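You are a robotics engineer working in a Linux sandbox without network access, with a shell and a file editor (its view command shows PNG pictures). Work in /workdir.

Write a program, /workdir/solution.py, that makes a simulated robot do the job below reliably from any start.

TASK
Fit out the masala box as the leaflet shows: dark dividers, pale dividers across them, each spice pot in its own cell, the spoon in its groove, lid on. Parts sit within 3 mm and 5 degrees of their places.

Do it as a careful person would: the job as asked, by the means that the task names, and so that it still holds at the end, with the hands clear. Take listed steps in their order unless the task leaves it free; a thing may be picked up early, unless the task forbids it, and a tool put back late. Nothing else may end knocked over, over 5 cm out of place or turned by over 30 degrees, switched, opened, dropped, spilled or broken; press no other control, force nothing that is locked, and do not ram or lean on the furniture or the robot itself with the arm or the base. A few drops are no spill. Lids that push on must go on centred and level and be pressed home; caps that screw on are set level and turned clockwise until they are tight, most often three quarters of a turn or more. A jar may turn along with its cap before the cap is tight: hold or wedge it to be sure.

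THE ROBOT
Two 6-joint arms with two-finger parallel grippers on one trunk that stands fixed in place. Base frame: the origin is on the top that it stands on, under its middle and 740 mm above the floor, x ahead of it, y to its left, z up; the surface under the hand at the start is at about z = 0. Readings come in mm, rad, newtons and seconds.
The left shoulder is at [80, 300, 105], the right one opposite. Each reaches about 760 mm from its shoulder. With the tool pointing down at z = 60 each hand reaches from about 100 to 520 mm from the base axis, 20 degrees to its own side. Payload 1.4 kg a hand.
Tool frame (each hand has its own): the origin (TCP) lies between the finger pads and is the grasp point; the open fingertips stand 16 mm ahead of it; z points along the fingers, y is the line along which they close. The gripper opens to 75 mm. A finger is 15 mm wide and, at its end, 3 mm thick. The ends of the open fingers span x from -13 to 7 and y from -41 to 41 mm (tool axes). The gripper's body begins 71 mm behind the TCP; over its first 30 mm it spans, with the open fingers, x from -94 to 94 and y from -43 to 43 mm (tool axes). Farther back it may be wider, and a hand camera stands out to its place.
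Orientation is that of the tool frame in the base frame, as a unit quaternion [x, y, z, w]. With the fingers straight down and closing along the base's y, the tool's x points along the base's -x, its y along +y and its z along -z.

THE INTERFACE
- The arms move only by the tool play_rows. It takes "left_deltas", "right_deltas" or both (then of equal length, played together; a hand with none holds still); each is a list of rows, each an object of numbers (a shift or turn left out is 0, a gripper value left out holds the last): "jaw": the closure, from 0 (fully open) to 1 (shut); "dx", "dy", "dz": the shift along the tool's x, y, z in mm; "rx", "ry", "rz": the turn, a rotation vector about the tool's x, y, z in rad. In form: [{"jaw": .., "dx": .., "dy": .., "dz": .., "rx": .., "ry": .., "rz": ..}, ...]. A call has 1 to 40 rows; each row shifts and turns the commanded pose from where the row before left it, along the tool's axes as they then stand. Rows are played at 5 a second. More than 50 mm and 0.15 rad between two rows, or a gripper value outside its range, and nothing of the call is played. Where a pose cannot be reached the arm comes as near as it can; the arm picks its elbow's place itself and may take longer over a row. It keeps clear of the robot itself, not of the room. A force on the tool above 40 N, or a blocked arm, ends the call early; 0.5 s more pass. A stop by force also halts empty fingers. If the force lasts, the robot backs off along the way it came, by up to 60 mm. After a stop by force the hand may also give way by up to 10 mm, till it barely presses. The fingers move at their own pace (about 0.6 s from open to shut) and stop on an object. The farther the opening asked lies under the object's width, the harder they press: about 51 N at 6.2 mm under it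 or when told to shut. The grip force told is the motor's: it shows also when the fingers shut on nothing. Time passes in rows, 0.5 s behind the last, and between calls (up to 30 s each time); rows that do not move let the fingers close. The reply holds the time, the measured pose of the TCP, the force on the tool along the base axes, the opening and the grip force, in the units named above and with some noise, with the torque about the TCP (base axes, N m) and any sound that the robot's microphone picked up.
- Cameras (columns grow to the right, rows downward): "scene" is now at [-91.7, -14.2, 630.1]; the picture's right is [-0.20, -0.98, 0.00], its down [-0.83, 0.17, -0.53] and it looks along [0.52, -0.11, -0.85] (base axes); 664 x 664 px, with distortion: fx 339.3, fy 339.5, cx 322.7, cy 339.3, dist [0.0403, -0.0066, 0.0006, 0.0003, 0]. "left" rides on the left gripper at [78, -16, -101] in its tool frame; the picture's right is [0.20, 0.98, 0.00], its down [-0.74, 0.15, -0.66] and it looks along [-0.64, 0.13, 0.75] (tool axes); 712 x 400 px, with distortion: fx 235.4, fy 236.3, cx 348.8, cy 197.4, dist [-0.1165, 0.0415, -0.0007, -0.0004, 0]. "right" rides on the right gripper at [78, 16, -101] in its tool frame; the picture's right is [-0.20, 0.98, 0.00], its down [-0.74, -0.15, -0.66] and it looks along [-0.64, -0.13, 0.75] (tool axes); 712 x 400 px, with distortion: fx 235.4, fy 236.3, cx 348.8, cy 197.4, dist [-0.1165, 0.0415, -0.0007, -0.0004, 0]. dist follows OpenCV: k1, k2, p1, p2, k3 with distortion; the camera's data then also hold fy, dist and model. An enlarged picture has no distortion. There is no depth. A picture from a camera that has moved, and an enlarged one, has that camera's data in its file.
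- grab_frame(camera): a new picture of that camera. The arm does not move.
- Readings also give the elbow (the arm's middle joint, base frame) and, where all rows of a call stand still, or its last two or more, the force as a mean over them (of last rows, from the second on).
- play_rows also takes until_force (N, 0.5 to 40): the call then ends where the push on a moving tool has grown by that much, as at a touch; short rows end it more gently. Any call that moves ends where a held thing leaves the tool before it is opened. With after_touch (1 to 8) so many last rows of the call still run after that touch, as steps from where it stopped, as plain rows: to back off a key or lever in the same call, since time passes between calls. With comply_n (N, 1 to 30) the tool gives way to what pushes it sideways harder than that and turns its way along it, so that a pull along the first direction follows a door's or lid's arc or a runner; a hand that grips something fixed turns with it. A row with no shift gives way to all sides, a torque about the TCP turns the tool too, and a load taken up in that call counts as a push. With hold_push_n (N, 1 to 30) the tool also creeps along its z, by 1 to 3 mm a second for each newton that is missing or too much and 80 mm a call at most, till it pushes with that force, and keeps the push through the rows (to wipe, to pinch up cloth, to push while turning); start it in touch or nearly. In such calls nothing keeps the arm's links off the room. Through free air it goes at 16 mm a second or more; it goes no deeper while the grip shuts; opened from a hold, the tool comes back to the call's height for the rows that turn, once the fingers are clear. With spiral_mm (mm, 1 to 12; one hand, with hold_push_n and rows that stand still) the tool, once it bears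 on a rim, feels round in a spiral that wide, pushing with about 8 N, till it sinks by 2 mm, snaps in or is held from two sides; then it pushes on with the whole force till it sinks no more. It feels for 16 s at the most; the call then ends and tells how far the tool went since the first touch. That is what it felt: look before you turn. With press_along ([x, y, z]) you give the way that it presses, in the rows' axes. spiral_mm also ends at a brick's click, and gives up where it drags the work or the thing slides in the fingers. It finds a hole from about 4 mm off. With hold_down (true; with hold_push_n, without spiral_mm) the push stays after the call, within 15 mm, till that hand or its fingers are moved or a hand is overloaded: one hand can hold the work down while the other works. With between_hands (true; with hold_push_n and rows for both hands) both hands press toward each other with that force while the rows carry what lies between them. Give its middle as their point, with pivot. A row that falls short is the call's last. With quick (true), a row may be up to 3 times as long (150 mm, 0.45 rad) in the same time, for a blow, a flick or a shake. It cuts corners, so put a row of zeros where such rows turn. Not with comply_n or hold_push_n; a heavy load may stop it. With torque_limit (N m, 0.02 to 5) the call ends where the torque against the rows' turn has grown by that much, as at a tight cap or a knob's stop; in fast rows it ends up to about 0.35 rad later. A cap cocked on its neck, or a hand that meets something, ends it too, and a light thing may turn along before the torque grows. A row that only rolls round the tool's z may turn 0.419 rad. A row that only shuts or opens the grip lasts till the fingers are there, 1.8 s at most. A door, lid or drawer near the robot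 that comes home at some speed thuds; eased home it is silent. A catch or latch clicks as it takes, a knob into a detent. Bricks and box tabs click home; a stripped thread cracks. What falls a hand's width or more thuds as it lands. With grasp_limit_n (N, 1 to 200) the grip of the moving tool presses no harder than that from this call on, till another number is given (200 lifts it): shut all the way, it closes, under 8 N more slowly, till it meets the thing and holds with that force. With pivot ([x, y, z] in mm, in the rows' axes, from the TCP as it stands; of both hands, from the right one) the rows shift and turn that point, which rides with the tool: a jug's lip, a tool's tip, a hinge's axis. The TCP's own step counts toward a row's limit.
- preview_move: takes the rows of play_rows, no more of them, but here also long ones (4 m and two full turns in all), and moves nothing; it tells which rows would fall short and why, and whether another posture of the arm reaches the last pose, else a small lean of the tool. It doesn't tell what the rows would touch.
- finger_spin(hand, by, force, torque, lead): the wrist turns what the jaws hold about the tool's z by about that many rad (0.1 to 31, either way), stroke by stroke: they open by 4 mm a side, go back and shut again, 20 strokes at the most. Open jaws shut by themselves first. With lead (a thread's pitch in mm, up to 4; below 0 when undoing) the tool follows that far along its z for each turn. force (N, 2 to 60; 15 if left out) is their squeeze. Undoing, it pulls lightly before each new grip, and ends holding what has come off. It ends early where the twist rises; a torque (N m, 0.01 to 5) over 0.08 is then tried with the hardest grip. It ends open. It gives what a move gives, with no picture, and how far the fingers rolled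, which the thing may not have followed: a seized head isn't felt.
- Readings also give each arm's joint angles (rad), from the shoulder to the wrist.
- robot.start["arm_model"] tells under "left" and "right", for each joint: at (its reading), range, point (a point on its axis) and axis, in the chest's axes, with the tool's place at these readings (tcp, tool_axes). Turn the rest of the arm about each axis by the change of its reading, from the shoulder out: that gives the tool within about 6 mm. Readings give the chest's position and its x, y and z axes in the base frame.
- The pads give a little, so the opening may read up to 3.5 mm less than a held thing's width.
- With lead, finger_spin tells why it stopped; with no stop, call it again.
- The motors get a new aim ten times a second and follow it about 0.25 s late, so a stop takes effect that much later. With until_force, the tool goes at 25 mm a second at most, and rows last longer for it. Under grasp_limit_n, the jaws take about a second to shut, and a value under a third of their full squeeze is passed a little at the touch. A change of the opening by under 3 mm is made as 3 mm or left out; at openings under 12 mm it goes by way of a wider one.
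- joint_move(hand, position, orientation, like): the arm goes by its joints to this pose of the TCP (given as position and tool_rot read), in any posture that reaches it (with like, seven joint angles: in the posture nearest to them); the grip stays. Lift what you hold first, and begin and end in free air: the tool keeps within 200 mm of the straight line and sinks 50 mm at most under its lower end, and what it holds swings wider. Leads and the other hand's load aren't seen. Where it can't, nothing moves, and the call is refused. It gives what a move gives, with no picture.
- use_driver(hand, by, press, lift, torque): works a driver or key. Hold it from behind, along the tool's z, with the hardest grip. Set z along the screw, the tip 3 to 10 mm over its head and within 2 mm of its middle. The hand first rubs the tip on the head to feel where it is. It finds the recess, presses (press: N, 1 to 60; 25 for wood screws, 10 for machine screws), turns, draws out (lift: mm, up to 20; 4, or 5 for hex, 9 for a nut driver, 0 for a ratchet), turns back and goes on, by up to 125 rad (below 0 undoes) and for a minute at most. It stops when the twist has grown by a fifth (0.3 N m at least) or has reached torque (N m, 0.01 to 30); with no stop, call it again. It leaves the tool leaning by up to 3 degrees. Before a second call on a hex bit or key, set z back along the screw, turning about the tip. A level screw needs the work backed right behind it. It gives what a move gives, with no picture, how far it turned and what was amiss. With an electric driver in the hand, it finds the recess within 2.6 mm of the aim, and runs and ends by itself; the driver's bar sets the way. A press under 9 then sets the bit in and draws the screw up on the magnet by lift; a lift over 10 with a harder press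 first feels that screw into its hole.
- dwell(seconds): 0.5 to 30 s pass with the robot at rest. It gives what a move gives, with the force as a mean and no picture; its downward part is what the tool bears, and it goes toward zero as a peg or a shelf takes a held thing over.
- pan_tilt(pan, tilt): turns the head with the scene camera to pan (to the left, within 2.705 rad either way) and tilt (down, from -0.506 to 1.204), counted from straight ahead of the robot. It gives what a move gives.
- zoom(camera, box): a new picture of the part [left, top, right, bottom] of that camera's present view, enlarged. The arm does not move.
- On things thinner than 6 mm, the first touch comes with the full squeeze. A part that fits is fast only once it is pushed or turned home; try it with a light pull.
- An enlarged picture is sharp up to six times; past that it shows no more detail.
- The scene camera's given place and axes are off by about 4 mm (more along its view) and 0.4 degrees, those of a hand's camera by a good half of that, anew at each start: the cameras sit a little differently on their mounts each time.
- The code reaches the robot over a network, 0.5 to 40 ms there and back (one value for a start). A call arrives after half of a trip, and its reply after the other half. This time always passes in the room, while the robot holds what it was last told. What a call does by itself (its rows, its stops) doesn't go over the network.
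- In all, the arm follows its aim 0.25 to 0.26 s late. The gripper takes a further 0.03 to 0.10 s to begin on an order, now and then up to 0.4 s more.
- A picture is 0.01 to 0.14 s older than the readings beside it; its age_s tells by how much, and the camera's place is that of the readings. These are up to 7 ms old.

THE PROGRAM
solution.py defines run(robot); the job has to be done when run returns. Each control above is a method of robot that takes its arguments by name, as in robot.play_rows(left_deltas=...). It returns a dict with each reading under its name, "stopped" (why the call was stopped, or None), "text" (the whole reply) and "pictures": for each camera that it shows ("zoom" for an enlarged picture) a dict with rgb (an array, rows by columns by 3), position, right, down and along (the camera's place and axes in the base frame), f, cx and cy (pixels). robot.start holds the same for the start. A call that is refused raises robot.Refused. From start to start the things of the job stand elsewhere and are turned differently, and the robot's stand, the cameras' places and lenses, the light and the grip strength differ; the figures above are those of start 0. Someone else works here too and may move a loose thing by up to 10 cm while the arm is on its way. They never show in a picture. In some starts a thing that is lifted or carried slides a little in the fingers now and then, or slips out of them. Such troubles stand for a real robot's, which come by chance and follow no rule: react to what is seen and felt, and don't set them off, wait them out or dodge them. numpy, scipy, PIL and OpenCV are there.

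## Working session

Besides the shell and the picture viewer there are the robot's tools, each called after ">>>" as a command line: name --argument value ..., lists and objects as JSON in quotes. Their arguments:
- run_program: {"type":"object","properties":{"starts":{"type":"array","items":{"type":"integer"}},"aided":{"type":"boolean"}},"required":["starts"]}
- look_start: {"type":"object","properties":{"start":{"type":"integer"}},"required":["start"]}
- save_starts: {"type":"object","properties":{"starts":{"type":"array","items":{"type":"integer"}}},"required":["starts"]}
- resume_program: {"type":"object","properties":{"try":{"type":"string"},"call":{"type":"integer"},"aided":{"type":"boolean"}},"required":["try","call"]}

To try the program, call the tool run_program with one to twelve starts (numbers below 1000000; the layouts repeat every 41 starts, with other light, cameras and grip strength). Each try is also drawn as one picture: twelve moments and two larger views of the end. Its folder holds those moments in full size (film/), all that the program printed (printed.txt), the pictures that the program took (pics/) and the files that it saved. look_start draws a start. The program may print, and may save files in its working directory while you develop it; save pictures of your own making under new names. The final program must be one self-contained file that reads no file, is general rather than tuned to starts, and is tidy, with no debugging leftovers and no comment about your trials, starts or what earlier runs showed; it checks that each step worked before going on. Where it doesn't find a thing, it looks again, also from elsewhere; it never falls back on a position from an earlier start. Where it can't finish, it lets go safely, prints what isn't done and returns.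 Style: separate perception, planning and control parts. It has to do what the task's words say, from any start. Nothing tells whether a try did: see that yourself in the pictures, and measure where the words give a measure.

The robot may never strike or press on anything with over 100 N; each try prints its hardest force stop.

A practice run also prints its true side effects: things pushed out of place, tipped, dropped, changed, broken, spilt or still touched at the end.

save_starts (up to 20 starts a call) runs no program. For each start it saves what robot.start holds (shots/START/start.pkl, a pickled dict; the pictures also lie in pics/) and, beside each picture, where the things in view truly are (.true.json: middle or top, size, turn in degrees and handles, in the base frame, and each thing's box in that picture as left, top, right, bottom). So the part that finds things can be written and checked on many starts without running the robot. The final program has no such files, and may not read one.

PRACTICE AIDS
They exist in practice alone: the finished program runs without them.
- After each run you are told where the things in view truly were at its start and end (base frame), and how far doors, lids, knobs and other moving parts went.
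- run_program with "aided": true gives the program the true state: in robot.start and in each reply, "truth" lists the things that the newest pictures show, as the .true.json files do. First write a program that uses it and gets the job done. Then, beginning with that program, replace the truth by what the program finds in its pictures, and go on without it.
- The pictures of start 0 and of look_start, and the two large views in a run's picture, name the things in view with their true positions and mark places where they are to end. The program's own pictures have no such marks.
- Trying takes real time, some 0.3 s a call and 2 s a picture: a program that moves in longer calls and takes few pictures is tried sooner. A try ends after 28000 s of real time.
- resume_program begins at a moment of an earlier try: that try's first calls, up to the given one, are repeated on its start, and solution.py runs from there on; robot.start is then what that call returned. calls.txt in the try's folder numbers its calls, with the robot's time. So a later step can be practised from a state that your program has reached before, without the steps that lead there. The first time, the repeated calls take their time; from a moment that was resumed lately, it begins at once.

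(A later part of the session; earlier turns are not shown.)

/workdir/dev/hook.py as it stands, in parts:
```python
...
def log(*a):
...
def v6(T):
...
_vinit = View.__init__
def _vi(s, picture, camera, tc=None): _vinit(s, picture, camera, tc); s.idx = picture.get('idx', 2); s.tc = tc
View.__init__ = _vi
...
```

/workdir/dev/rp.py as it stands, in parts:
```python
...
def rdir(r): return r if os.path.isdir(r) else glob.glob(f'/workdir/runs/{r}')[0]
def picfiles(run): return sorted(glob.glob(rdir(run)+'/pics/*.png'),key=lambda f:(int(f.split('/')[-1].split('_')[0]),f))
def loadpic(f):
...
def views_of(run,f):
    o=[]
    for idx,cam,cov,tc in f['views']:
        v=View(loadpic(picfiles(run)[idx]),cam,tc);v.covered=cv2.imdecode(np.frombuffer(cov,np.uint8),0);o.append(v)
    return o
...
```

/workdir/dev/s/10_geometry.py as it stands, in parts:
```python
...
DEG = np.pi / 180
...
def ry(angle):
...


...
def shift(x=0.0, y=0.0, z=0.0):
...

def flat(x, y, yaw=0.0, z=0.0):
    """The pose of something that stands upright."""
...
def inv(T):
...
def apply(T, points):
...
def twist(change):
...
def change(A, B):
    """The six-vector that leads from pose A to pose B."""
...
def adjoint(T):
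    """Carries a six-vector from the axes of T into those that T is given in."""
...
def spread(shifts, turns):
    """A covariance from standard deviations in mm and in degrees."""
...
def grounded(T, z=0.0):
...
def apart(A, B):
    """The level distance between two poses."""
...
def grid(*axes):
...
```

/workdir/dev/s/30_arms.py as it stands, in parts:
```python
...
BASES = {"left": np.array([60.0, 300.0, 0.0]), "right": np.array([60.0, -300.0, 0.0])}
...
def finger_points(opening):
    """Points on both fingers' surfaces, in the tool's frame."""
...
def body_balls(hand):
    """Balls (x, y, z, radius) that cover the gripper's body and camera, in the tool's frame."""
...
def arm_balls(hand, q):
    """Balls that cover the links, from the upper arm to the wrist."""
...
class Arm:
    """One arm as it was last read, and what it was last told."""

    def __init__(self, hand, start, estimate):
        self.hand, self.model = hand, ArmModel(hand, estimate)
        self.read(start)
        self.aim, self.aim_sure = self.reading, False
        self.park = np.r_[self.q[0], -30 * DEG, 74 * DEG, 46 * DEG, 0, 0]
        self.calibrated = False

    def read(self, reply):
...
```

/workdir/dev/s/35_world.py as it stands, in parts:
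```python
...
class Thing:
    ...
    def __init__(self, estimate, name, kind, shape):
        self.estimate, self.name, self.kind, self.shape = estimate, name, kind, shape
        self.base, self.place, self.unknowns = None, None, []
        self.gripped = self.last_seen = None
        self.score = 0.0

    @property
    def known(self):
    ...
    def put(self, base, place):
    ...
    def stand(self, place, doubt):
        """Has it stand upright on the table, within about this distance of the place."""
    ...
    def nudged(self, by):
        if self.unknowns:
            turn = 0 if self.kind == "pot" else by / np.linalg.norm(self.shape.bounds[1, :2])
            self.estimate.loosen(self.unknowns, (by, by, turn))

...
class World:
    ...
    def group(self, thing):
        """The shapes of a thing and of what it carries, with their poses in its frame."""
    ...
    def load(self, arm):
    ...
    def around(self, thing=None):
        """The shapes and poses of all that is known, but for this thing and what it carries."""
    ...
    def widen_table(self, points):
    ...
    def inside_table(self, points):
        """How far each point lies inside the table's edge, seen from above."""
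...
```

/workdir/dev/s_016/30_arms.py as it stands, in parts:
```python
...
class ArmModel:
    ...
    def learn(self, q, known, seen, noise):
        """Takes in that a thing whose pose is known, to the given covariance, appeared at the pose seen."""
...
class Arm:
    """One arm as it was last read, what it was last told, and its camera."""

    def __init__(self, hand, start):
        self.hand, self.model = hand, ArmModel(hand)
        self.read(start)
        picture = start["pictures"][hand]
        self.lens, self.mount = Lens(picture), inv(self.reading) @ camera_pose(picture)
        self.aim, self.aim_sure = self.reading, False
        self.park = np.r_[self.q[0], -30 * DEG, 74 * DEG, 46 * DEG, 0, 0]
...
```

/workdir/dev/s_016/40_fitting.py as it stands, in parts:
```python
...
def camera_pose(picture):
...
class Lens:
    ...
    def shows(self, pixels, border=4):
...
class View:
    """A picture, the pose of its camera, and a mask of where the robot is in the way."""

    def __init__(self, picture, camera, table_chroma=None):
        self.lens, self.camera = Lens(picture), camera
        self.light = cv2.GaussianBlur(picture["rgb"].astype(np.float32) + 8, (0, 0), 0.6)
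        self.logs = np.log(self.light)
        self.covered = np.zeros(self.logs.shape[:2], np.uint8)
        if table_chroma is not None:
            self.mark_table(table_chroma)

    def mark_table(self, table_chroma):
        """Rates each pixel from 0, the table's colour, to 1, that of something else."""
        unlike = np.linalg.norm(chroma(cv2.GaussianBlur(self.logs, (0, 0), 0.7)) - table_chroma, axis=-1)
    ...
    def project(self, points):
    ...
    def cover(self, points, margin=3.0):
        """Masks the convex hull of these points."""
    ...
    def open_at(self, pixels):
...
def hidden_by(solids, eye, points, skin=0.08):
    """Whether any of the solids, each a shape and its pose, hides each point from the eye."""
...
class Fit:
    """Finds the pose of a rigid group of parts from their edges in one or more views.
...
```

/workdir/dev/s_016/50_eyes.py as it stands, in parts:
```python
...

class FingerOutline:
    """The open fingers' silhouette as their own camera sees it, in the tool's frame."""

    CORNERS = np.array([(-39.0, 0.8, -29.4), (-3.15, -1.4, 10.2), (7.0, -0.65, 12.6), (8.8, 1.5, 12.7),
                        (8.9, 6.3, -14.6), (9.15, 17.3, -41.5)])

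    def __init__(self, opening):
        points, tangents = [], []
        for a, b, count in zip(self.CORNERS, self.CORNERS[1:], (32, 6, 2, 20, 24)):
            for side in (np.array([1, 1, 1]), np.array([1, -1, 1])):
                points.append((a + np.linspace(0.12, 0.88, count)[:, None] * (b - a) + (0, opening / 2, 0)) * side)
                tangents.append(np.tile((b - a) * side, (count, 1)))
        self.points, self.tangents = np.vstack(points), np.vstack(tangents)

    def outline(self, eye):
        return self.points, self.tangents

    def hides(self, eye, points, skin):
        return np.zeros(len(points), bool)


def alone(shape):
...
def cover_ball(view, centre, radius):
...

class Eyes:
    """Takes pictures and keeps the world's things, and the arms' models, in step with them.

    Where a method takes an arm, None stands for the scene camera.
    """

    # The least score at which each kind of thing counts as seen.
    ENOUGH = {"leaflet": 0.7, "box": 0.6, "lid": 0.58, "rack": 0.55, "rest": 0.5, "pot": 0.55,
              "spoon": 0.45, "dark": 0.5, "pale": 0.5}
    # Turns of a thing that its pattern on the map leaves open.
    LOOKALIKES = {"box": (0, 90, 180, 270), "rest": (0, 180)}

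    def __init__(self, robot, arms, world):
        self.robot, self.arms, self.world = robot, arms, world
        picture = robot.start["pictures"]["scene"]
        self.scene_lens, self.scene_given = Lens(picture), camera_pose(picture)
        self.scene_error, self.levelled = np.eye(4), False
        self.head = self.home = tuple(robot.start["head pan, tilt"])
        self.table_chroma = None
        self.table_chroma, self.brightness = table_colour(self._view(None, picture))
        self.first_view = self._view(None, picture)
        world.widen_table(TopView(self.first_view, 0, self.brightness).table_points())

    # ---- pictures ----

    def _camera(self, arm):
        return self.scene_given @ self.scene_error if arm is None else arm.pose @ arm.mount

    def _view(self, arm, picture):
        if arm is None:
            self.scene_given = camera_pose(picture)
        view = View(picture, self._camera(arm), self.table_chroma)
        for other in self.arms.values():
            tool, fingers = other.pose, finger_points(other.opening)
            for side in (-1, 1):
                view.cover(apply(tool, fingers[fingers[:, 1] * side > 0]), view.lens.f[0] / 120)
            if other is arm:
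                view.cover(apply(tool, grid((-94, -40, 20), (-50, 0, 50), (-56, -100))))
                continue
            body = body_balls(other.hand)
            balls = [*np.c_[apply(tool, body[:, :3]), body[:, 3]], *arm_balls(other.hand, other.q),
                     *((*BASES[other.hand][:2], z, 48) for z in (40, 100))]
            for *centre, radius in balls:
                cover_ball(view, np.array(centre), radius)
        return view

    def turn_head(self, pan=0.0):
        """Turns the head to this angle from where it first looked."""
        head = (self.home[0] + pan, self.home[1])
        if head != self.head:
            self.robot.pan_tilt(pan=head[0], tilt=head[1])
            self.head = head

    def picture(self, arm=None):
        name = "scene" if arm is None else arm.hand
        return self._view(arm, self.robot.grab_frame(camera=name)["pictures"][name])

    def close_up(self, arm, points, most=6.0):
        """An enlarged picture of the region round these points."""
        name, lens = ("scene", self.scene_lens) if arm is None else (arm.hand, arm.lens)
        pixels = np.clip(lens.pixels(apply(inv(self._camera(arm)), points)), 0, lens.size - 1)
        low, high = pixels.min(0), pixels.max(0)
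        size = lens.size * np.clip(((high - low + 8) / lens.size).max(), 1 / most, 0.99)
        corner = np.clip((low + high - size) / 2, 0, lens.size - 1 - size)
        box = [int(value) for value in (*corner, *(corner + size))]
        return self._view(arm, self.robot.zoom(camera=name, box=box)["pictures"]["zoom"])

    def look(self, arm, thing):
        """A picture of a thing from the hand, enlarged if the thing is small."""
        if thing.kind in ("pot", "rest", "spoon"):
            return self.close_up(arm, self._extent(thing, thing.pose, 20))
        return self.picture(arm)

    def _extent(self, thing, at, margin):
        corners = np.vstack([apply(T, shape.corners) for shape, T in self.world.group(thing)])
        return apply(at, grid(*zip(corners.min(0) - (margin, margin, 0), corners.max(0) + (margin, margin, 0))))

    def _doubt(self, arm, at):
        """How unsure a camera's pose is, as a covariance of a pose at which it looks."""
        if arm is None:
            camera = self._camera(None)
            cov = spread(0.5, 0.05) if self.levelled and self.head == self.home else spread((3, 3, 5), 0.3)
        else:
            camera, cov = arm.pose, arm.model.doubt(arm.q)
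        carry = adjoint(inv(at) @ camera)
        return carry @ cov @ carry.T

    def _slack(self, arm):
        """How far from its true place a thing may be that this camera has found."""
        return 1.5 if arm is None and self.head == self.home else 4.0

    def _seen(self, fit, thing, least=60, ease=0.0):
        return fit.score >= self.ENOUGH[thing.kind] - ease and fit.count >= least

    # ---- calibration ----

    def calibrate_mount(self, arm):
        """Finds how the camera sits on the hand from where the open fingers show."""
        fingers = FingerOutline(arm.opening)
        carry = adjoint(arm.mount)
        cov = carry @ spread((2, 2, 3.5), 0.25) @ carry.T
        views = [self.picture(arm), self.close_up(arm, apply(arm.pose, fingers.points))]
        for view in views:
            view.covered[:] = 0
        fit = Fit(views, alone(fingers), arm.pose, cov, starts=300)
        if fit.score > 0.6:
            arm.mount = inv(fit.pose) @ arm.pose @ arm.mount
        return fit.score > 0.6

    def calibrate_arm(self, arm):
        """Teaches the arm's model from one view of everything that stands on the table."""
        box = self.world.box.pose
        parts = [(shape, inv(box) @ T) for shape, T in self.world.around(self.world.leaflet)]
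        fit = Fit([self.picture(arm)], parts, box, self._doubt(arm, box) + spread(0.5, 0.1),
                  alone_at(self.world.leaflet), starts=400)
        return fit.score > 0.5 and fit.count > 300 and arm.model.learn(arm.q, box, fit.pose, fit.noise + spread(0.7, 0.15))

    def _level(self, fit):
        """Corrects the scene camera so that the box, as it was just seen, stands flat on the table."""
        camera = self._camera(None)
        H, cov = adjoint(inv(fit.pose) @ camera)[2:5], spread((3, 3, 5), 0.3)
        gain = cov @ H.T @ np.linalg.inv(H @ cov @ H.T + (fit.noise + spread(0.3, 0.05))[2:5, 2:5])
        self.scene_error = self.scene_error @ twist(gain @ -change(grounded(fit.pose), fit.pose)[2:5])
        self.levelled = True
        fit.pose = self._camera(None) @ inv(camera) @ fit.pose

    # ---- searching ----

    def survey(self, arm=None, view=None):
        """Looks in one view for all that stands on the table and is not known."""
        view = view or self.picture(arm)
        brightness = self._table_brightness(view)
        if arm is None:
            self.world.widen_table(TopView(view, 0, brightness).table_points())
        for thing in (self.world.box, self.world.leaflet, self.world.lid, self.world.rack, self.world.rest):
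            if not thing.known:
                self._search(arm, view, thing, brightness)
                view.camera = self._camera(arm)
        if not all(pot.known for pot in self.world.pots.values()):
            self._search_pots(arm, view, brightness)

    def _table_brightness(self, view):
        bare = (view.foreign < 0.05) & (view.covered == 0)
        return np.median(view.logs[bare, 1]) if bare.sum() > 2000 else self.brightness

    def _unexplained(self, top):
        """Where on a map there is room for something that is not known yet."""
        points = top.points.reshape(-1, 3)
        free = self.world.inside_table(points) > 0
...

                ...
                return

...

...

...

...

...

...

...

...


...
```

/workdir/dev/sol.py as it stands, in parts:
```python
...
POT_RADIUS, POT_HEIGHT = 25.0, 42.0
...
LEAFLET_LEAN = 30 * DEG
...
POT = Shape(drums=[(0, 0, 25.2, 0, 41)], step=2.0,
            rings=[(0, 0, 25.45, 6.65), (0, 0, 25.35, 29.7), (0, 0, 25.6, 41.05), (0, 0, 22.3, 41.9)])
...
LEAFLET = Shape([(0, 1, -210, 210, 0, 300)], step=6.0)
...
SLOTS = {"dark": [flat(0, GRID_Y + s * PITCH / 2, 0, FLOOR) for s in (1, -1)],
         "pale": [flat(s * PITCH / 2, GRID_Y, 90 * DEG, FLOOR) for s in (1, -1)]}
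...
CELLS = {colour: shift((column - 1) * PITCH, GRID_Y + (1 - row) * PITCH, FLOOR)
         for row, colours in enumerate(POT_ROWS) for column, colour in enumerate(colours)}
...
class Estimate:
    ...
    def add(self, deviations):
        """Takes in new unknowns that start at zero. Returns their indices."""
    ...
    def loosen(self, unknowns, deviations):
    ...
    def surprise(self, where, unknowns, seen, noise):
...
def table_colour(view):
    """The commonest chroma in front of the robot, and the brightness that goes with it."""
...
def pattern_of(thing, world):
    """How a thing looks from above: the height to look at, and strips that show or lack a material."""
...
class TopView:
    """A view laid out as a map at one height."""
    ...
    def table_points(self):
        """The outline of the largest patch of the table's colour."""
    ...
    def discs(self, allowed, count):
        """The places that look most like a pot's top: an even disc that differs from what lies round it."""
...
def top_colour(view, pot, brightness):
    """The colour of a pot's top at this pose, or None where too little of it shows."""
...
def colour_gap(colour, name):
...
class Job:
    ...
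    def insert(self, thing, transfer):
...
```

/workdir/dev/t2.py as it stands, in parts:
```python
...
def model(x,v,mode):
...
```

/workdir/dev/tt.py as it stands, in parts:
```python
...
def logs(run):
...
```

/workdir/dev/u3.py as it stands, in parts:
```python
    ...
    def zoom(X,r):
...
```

```bash
cd /workdir/dev; python3 - <<'EOF'
s=open('s/50_eyes.py').read()
a=s.index('class Eyes:')
head=s[:a].replace('''class FingerOutline:''','''class SceneCamera:
    """The camera on the head. Its unknowns tell how far its given pose is off."""

    name, arm, play = "scene", None, spread(0.3, 0.02)

    def __init__(self, picture, estimate):
        self.lens, self.given, self.estimate = Lens(picture), camera_pose(picture), estimate
        self.unknowns = estimate.add(np.r_[3, 3, 5, np.full(3, 0.3 * DEG)])

    @property
    def pose(self):
        return self.given @ twist(self.estimate.values[self.unknowns])


class HandCamera:
    """The camera on a hand. Its unknowns are those of the arm; its play is what they cannot explain."""

    play = spread(1.2, 0.2)

    def __init__(self, picture, arm):
        self.name, self.arm, self.unknowns = arm.hand, arm, arm.model.unknowns
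        self.lens, self.mount = Lens(picture), inv(arm.reading) @ camera_pose(picture)

    @property
    def pose(self):
        return self.arm.pose @ self.mount


class FingerOutline:''')
body='''class Eyes:
    """Takes pictures and keeps the world's things, and the arms' models, in step with them."""

    # The least score at which each kind of thing counts as seen where nothing was known of it.
    ENOUGH = {"leaflet": 0.7, "box": 0.56, "lid": 0.58, "rack": 0.55, "rest": 0.5, "pot": 0.55,
              "spoon": 0.45, "dark": 0.5, "pale": 0.5}
    # Turns of a thing that its pattern on the map leaves open.
    LOOKALIKES = {"box": (0, 90, 180, 270), "rest": (0, 180)}
    # Ever wider searches round a known place: beside it, in height, in lean, and by how much ENOUGH is eased.
    WIDENINGS = ((0.5, 0.3, 0.1, 0.2), (5, 3, 0.7, 0.14), (13, 6, 1.5, 0.05))

    def __init__(self, robot, arms, world):
        self.robot, self.arms, self.world, self.estimate = robot, arms, world, world.estimate
        picture = robot.start["pictures"]["scene"]
        self.scene = SceneCamera(picture, self.estimate)
        self.head = self.home = tuple(robot.start["head pan, tilt"])
        self.table_chroma = None
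        self.table_chroma, self.brightness = table_colour(self._view(self.scene, picture))
        world.widen_table(TopView(self._view(self.scene, picture), 0, self.brightness).table_points())

    # ---- pictures ----

    def _view(self, camera, picture):
        if camera is self.scene:
            camera.given = camera_pose(picture)
        view = View(picture, camera, self.table_chroma)
        for arm in self.arms.values():
            tool, fingers = arm.pose, finger_points(arm.opening)
            for side in (-1, 1):
                view.cover(apply(tool, fingers[fingers[:, 1] * side > 0]), view.lens.f[0] / 120)
            if arm is camera.arm:
                view.cover(apply(tool, grid((-94, -40, 20), (-50, 0, 50), (-56, -100))))
                continue
            body = body_balls(arm.hand)
            balls = [*np.c_[apply(tool, body[:, :3]), body[:, 3]], *arm_balls(arm.hand, arm.q),
                     *((*BASES[arm.hand][:2], z, 48) for z in (40, 100))]
            for *centre, radius in balls:
                cover_ball(view, np.array(centre), radius)
        return view

    def turn_head(self, pan=0.0):
        """Turns the head to this angle from where it first looked."""
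        head = (self.home[0] + pan, self.home[1])
        if head != self.head:
            self.robot.pan_tilt(pan=head[0], tilt=head[1])
            self.head = head
            self.estimate.loosen(self.scene.unknowns, np.r_[np.ones(3), np.full(3, 0.1 * DEG)])

    def picture(self, camera):
        return self._view(camera, self.robot.grab_frame(camera=camera.name)["pictures"][camera.name])

    def close_up(self, camera, points, most=6.0):
        """An enlarged picture of the region round these points."""
        lens = camera.lens
        pixels = np.clip(lens.pixels(apply(inv(camera.pose), points)), 0, lens.size - 1)
        low, high = pixels.min(0), pixels.max(0)
        size = lens.size * np.clip(((high - low + 8) / lens.size).max(), 1 / most, 0.99)
        corner = np.clip((low + high - size) / 2, 0, lens.size - 1 - size)
        box = [int(value) for value in (*corner, *(corner + size))]
        return self._view(camera, self.robot.zoom(camera=camera.name, box=box)["pictures"]["zoom"])

    def look(self, camera, thing):
        """A picture of a thing, enlarged if the thing is small or far."""
        if camera is self.scene or thing.kind in ("pot", "rest", "spoon"):
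            return self.close_up(camera, self._extent(thing, thing.pose, 20))
        return self.picture(camera)

    def _extent(self, thing, at, margin):
        corners = np.vstack([apply(T, shape.corners) for shape, T in self.world.group(thing)])
        return apply(at, grid(*zip(corners.min(0) - (margin, margin, 0), corners.max(0) + (margin, margin, 0))))

    def shown(self, view, thing):
        """The share of a thing's outline that nothing else should hide in this view."""
        points = apply(thing.pose, thing.shape.points[::7])
        hidden = hidden_by(self.world.around(thing), view.camera[:3, 3], points)
        return np.mean(view.open_at(view.project(points)) & ~hidden)

    # ---- from fits to the estimate ----

    def _play(self, camera, at):
        carry = adjoint(inv(at) @ camera.pose)
        return carry @ camera.play @ carry.T

    def _doubt(self, camera, thing=None, at=None):
        """The covariance of the pose at which a camera should see a thing, or else a fixed pose."""
        if thing is None:
            return self.estimate.doubt(lambda: inv(camera.pose) @ at, camera.unknowns) + self._play(camera, at)
        return (self.estimate.doubt(lambda: inv(camera.pose) @ thing.pose, camera.unknowns + thing.unknowns)
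                + self._play(camera, thing.pose))

    def _learn(self, view, thing, fit, slop=0.0):
        """Takes in a fit of a thing that stands on the table. Returns its pose as the camera sees it then."""
        camera, seen = view.source, inv(view.camera) @ fit.pose
        along_sight = np.r_[inv(seen)[:3, 3], 0, 0, 0] * 0.6 / thing.radius
        noise = (fit.noise + self._play(camera, fit.pose) + np.outer(along_sight, along_sight)
                 + spread(slop, (0.5, 0.5, 30) if thing.kind == "pot" else 0.05 + 0.2 * slop))
        sighting = (lambda: inv(camera.pose) @ thing.pose, camera.unknowns + thing.unknowns, seen, noise)
        if self.estimate.surprise(*sighting) > 25:
            thing.nudged(20)
        self.estimate.learn(*sighting)
        view.camera = camera.pose
        return view.camera @ seen

    def _seen(self, fit, thing, least=60, ease=0.0):
        return fit.score >= self.ENOUGH[thing.kind] - ease and fit.count >= least

    # ---- calibration ----

    def calibrate_mount(self, camera):
        """Finds how a camera sits on its hand from where the open fingers show. Returns whether that worked."""
        arm = camera.arm
        fingers, carry = FingerOutline(arm.opening), adjoint(camera.mount)
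        views = [self.picture(camera), self.close_up(camera, apply(arm.pose, fingers.points))]
        for view in views:
            view.covered[:] = 0
        fit = Fit(views, alone(fingers), arm.pose, carry @ spread((2, 2, 3.5), 0.25) @ carry.T, starts=300)
        if fit.score > 0.6:
            camera.mount = inv(fit.pose) @ camera.pose
        return fit.score > 0.6

    def calibrate_arm(self, camera):
        """Teaches an arm's model from one view of all that stands on the table. Returns whether that worked."""
        box, leaflet, view = self.world.box, self.world.leaflet, self.picture(camera)
        parts = [(shape, inv(box.pose) @ T) for shape, T in self.world.around(leaflet)]
        others = [(leaflet.shape, leaflet.pose)] if leaflet.known else []
        fit = Fit([view], parts, box.pose, self._doubt(camera, box), others, starts=400)
        if fit.score < 0.5 or fit.count < 300:
            return False
        self._learn(view, box, fit, slop=0.5)
        return True

    # ---- searching ----

    def survey(self, view):
        """Looks in one view for all that stands on the table and is not known."""
        brightness = self._table_brightness(view)
        if view.source is self.scene:
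            self.world.widen_table(TopView(view, 0, brightness).table_points())
        for thing in (self.world.box, self.world.leaflet, self.world.lid, self.world.rack, self.world.rest):
            if not thing.known:
                self._search(view, thing, brightness)
                view.camera = view.source.pose
        if any(pot.place is None for pot in self.world.pots.values()):
            self._search_pots(view, brightness)

    def _table_brightness(self, view):
        bare = (view.foreign < 0.05) & (view.covered == 0)
        return np.median(view.logs[bare, 1]) if bare.sum() > 2000 else self.brightness

    def _unexplained(self, top):
        """Where on a map there is room for something that is not known yet."""
        points = top.points.reshape(-1, 3)
        free = self.world.inside_table(points) > 0
        for shape, T in self.world.around():
            local = apply(inv(T), points[free])
            outside = np.maximum(shape.bounds[0] - local, local - shape.bounds[1])[:, :2].max(1)
            free[free] = outside > (-20 if shape is LEAFLET else 5)
        return free.reshape(top.open.shape)

    def _search(self, view, thing, brightness):
        camera, (height, pattern) = view.source, pattern_of(thing, self.world)
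        top = TopView(view, height, brightness)
        upright = pose(ry(LEAFLET_LEAN if thing.kind == "leaflet" else 0))
        places = top.places(pattern, self._unexplained(top))
        if thing.last_seen is not None and view.open_at(view.project(thing.last_seen[:3, 3])):
            places.insert(0, grounded(thing.last_seen))
        for place in places:
            near = view if thing.kind == "leaflet" else self.close_up(camera, self._extent(thing, place, 25))
            guesses = [place @ flat(0, 0, turn * DEG) @ upright for turn in self.LOOKALIKES.get(thing.kind, (0,))]
            fit = max((Fit([near], self.world.group(thing), guess,
                           spread((7, 7, 1), (0.2, 0.2, 3.5)) + self._doubt(camera, at=guess), self.world.around(thing))
                       for guess in guesses), key=lambda fit: fit.score)
            if self._seen(fit, thing, 150):
                if thing.kind == "leaflet":
                    thing.put(None, grounded(fit.pose @ inv(upright)) @ upright)
                else:
                    thing.stand(grounded(fit.pose), 30)
                    self._learn(near, thing, fit)
                return

    def _search_pots(self, view, brightness):
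        camera, pots = view.source, self.world.pots
        missing = [colour for colour, pot in pots.items() if pot.place is None]
        top = TopView(view, POT_HEIGHT, brightness)
        top.open &= ~hidden_by(self.world.around(), view.camera[:3, 3], top.points.reshape(-1, 3)).reshape(top.open.shape)
        found = []
        for place in top.discs(self._unexplained(top), len(missing) + 5):
            if len(found) < len(missing) and all(apart(place, fit.pose) > 45 for _, fit, _ in found):
                near = self.close_up(camera, apply(place, grid((-50, 50), (-50, 50), (0, POT_HEIGHT))), 5)
                cov = spread((4, 4, 1), (0.2, 0.2, 0.01)) + self._doubt(camera, at=place)
                fit = Fit([near], alone(POT), place, cov, self.world.around())
                colour = top_colour(near, fit.pose, brightness)
                if fit.score >= self.ENOUGH["pot"] and fit.count > 80 and colour is not None:
                    found.append((near, fit, colour))
        gaps = np.array([[colour_gap(colour, name) for name in missing] for *_, colour in found]).reshape(-1, len(missing))
        for i, j in zip(*linear_sum_assignment(gaps)):
            (near, fit, colour), pot = found[i], pots[missing[j]]
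            log(f'   colour {missing[j]} {colour * 100} gap {gaps[i, j]:.2f} next {sorted(colour_gap(colour, n) for n in CELLS if n != missing[j])[0]:.2f} {camera.name}')
            if gaps[i, j] < 0.4:
                pot.stand(grounded(fit.pose), 30)
                self._learn(near, pot, fit)

    # ---- measuring what is known ----

    def locate(self, view, thing):
        """The pose at which a camera sees a thing that stands on the table, or None.

        It is off by what the arm's model is off, so the hand reaches it all the better.
        """
        parts, others = self.world.group(thing), self.world.around(thing)
        if thing.kind == "rack":  # its dividers lean this way or that
            parts, others = parts[:1], others + [(shape, thing.pose @ T) for shape, T in parts[1:]]
        doubt, best = self._doubt(view.source, thing), None
        for beside, height, lean, ease in self.WIDENINGS:
            turn = 0.01 if thing.kind == "pot" else beside / thing.radius / DEG
            fit = Fit([view], parts, thing.pose, doubt + spread((beside, beside, height), (lean, lean, turn)),
                      others, int(120 + 30 * beside))
            neighbour = any(shape is thing.shape and apart(T, fit.pose) < 30 for shape, T in others)
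            if self._seen(fit, thing, ease=ease) and not neighbour and (best is None or fit.score > best.score + 0.03):
                best = fit
            if best is not None and (best.score > max(self.ENOUGH[thing.kind], thing.score - 0.04) or beside > 1):
                thing.score = best.score
                return self._learn(view, thing, best)
        return None

    def _either(self, views, thing, guess, narrow, wide, margin=0.05):
        """Fits a single part twice. Returns the narrow fit, and the wide one if that is clearly better, else None."""
        fit, wider = (Fit(views, alone(thing.shape), guess, cov, self.world.around(thing), starts)
                      for cov, starts in ((narrow, 60), (narrow + wide, 250)))
        better = wider.score * min(1.0, wider.count / max(fit.count, 1)) ** 0.5 > fit.score + margin
        if better: log(f'   SLID {v6(inv(fit.pose) @ wider.pose)}')
        return fit, (wider if better else None)

    def in_box(self, view, thing, guess):
        """The pose of a part that should lie in or on the box at this guess, or None."""
        if thing.kind in SLOTS:
            fit = Fit([view], alone(thing.shape), guess, spread((0.6, 0.6, 0.5), (1.5, 0.3, 0.3)), self.world.around(thing))
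            return guess if self._seen(fit, thing, 30) else None
        spin = 0.01 if thing.kind == "pot" else 1.0
        fit, wider = self._either([view], thing, guess, spread((1.5, 1.5, 0.3), (0.3, 0.3, spin)),
                                  spread((2, 2, 5), (4, 4, 2 * spin)))
        if wider and change(guess, wider.pose)[2] > -1:  # nothing lies lower than its place
            fit = wider
        return fit.pose if self._seen(fit, thing, 30) else None

    def in_hand(self, view, thing):
        """Finds how a thing sits between the fingers, also if it has slid there. Returns whether it shows."""
        arm, carry = thing.base, adjoint(inv(thing.gripped) @ shift(z=9))
        spin = spread(0, (0, 0, 1.0 if thing.kind == "lid" else 0.0))
        slide = carry @ spread((5, 0.01, 5), (0.01, 7, 0.01)) @ carry.T + 16 * spin
        if thing.kind in SLOTS:
            ends = apply(thing.pose, thing.shape.corners)
            near_end = ends[apply(inv(arm.pose), ends)[:, 0] > 0]
            near = self.close_up(arm.camera, np.vstack([near_end, apply(arm.pose, grid((0, 75), (-12, 12), (-10, 10)))]))
            fit, slid = self._either([near], thing, arm.pose @ thing.gripped,
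                                     carry @ spread((0.5, 0.35, 0.4), 0.5) @ carry.T, slide, 0.08)
        else:
            fit, slid = self._either([view], thing, thing.pose,
                                     carry @ spread((1.2, 0.4, 1.2), (0.7, 1.0, 0.5)) @ carry.T + spin, slide)
        if not self._seen(slid or fit, thing, 30):
            return False
        thing.put(arm, inv(arm.pose) @ (slid or fit).pose)
        if slid:
            thing.gripped = thing.place
        return True

'''
open('s/50_eyes.py','w').write(head+body)
s=open('s/40_fitting.py').read()
s=s.replace('''    """A picture, the pose of its camera, and a mask of where the robot is in the way."""

    def __init__(self, picture, camera, table_chroma=None):
        self.lens, self.camera = Lens(picture), camera
''','''    """A picture, the camera that it comes from, that camera's pose, and a mask of where the robot is in the way."""

    def __init__(self, picture, source, table_chroma=None):
        self.lens, self.source, self.camera = Lens(picture), source, source.pose
''')
open('s/40_fitting.py','w').write(s)
s=open('s/35_world.py').read()
s=s.replace('''        self.score = 0.0

''','''        self.radius, self.score = np.linalg.norm(shape.bounds[1, :2]), 0.0

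''').replace("by / np.linalg.norm(self.shape.bounds[1, :2])","by / self.radius")
open('s/35_world.py','w').write(s)
s=open('s/30_arms.py').read()
s=s.replace('''        self.aim, self.aim_sure = self.reading, False
''','''        self.camera = HandCamera(start["pictures"][hand], self)
        self.aim, self.aim_sure = self.reading, False
''').replace('"""One arm as it was last read, and what it was last told."""','"""One arm as it was last read, what it was last told, and its camera."""')
open('s/30_arms.py','w').write(s)
s=open('hook.py').read()
s=s.replace("def _vi(s, picture, camera, tc=None): _vinit(s, picture, camera, tc)","def _vi(s, picture, camera, tc=None): _vinit(s, picture, camera, tc)")
open('hook.py','w').write(s)
s=open('rp.py').read()
s=s.replace("v=View(loadpic(picfiles(run)[idx]),cam,tc)","v=View(loadpic(picfiles(run)[idx]),type('C',(),dict(pose=cam)),tc)")
open('rp.py','w').write(s)
EOF
python3 - <<'EOF'
import sys;sys.path.insert(0,'/workdir/dev')
import os;os.chdir('/workdir/dev');os.system('sh build.sh')
from rp import *
import re,collections
# who meets the body: gap by my shapes at first short row
rows=[]
for run in ('017_start1','017_start11'):
    for h,aims,text in pickle.load(open(rdir(run)+'/prev.pkl','rb')):
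        m=re.search(r'\(row (\d+): ([^;]*);',text)
        rows.append((h,aims,int(m[1]) if m else None,m[2] if m else None))
print(collections.Counter(r[3] for r in rows))
EOF
```

```text
Counter({"the arm would meet the robot's body": 532, None: 359, 'the arm would meet the other arm': 9})
```

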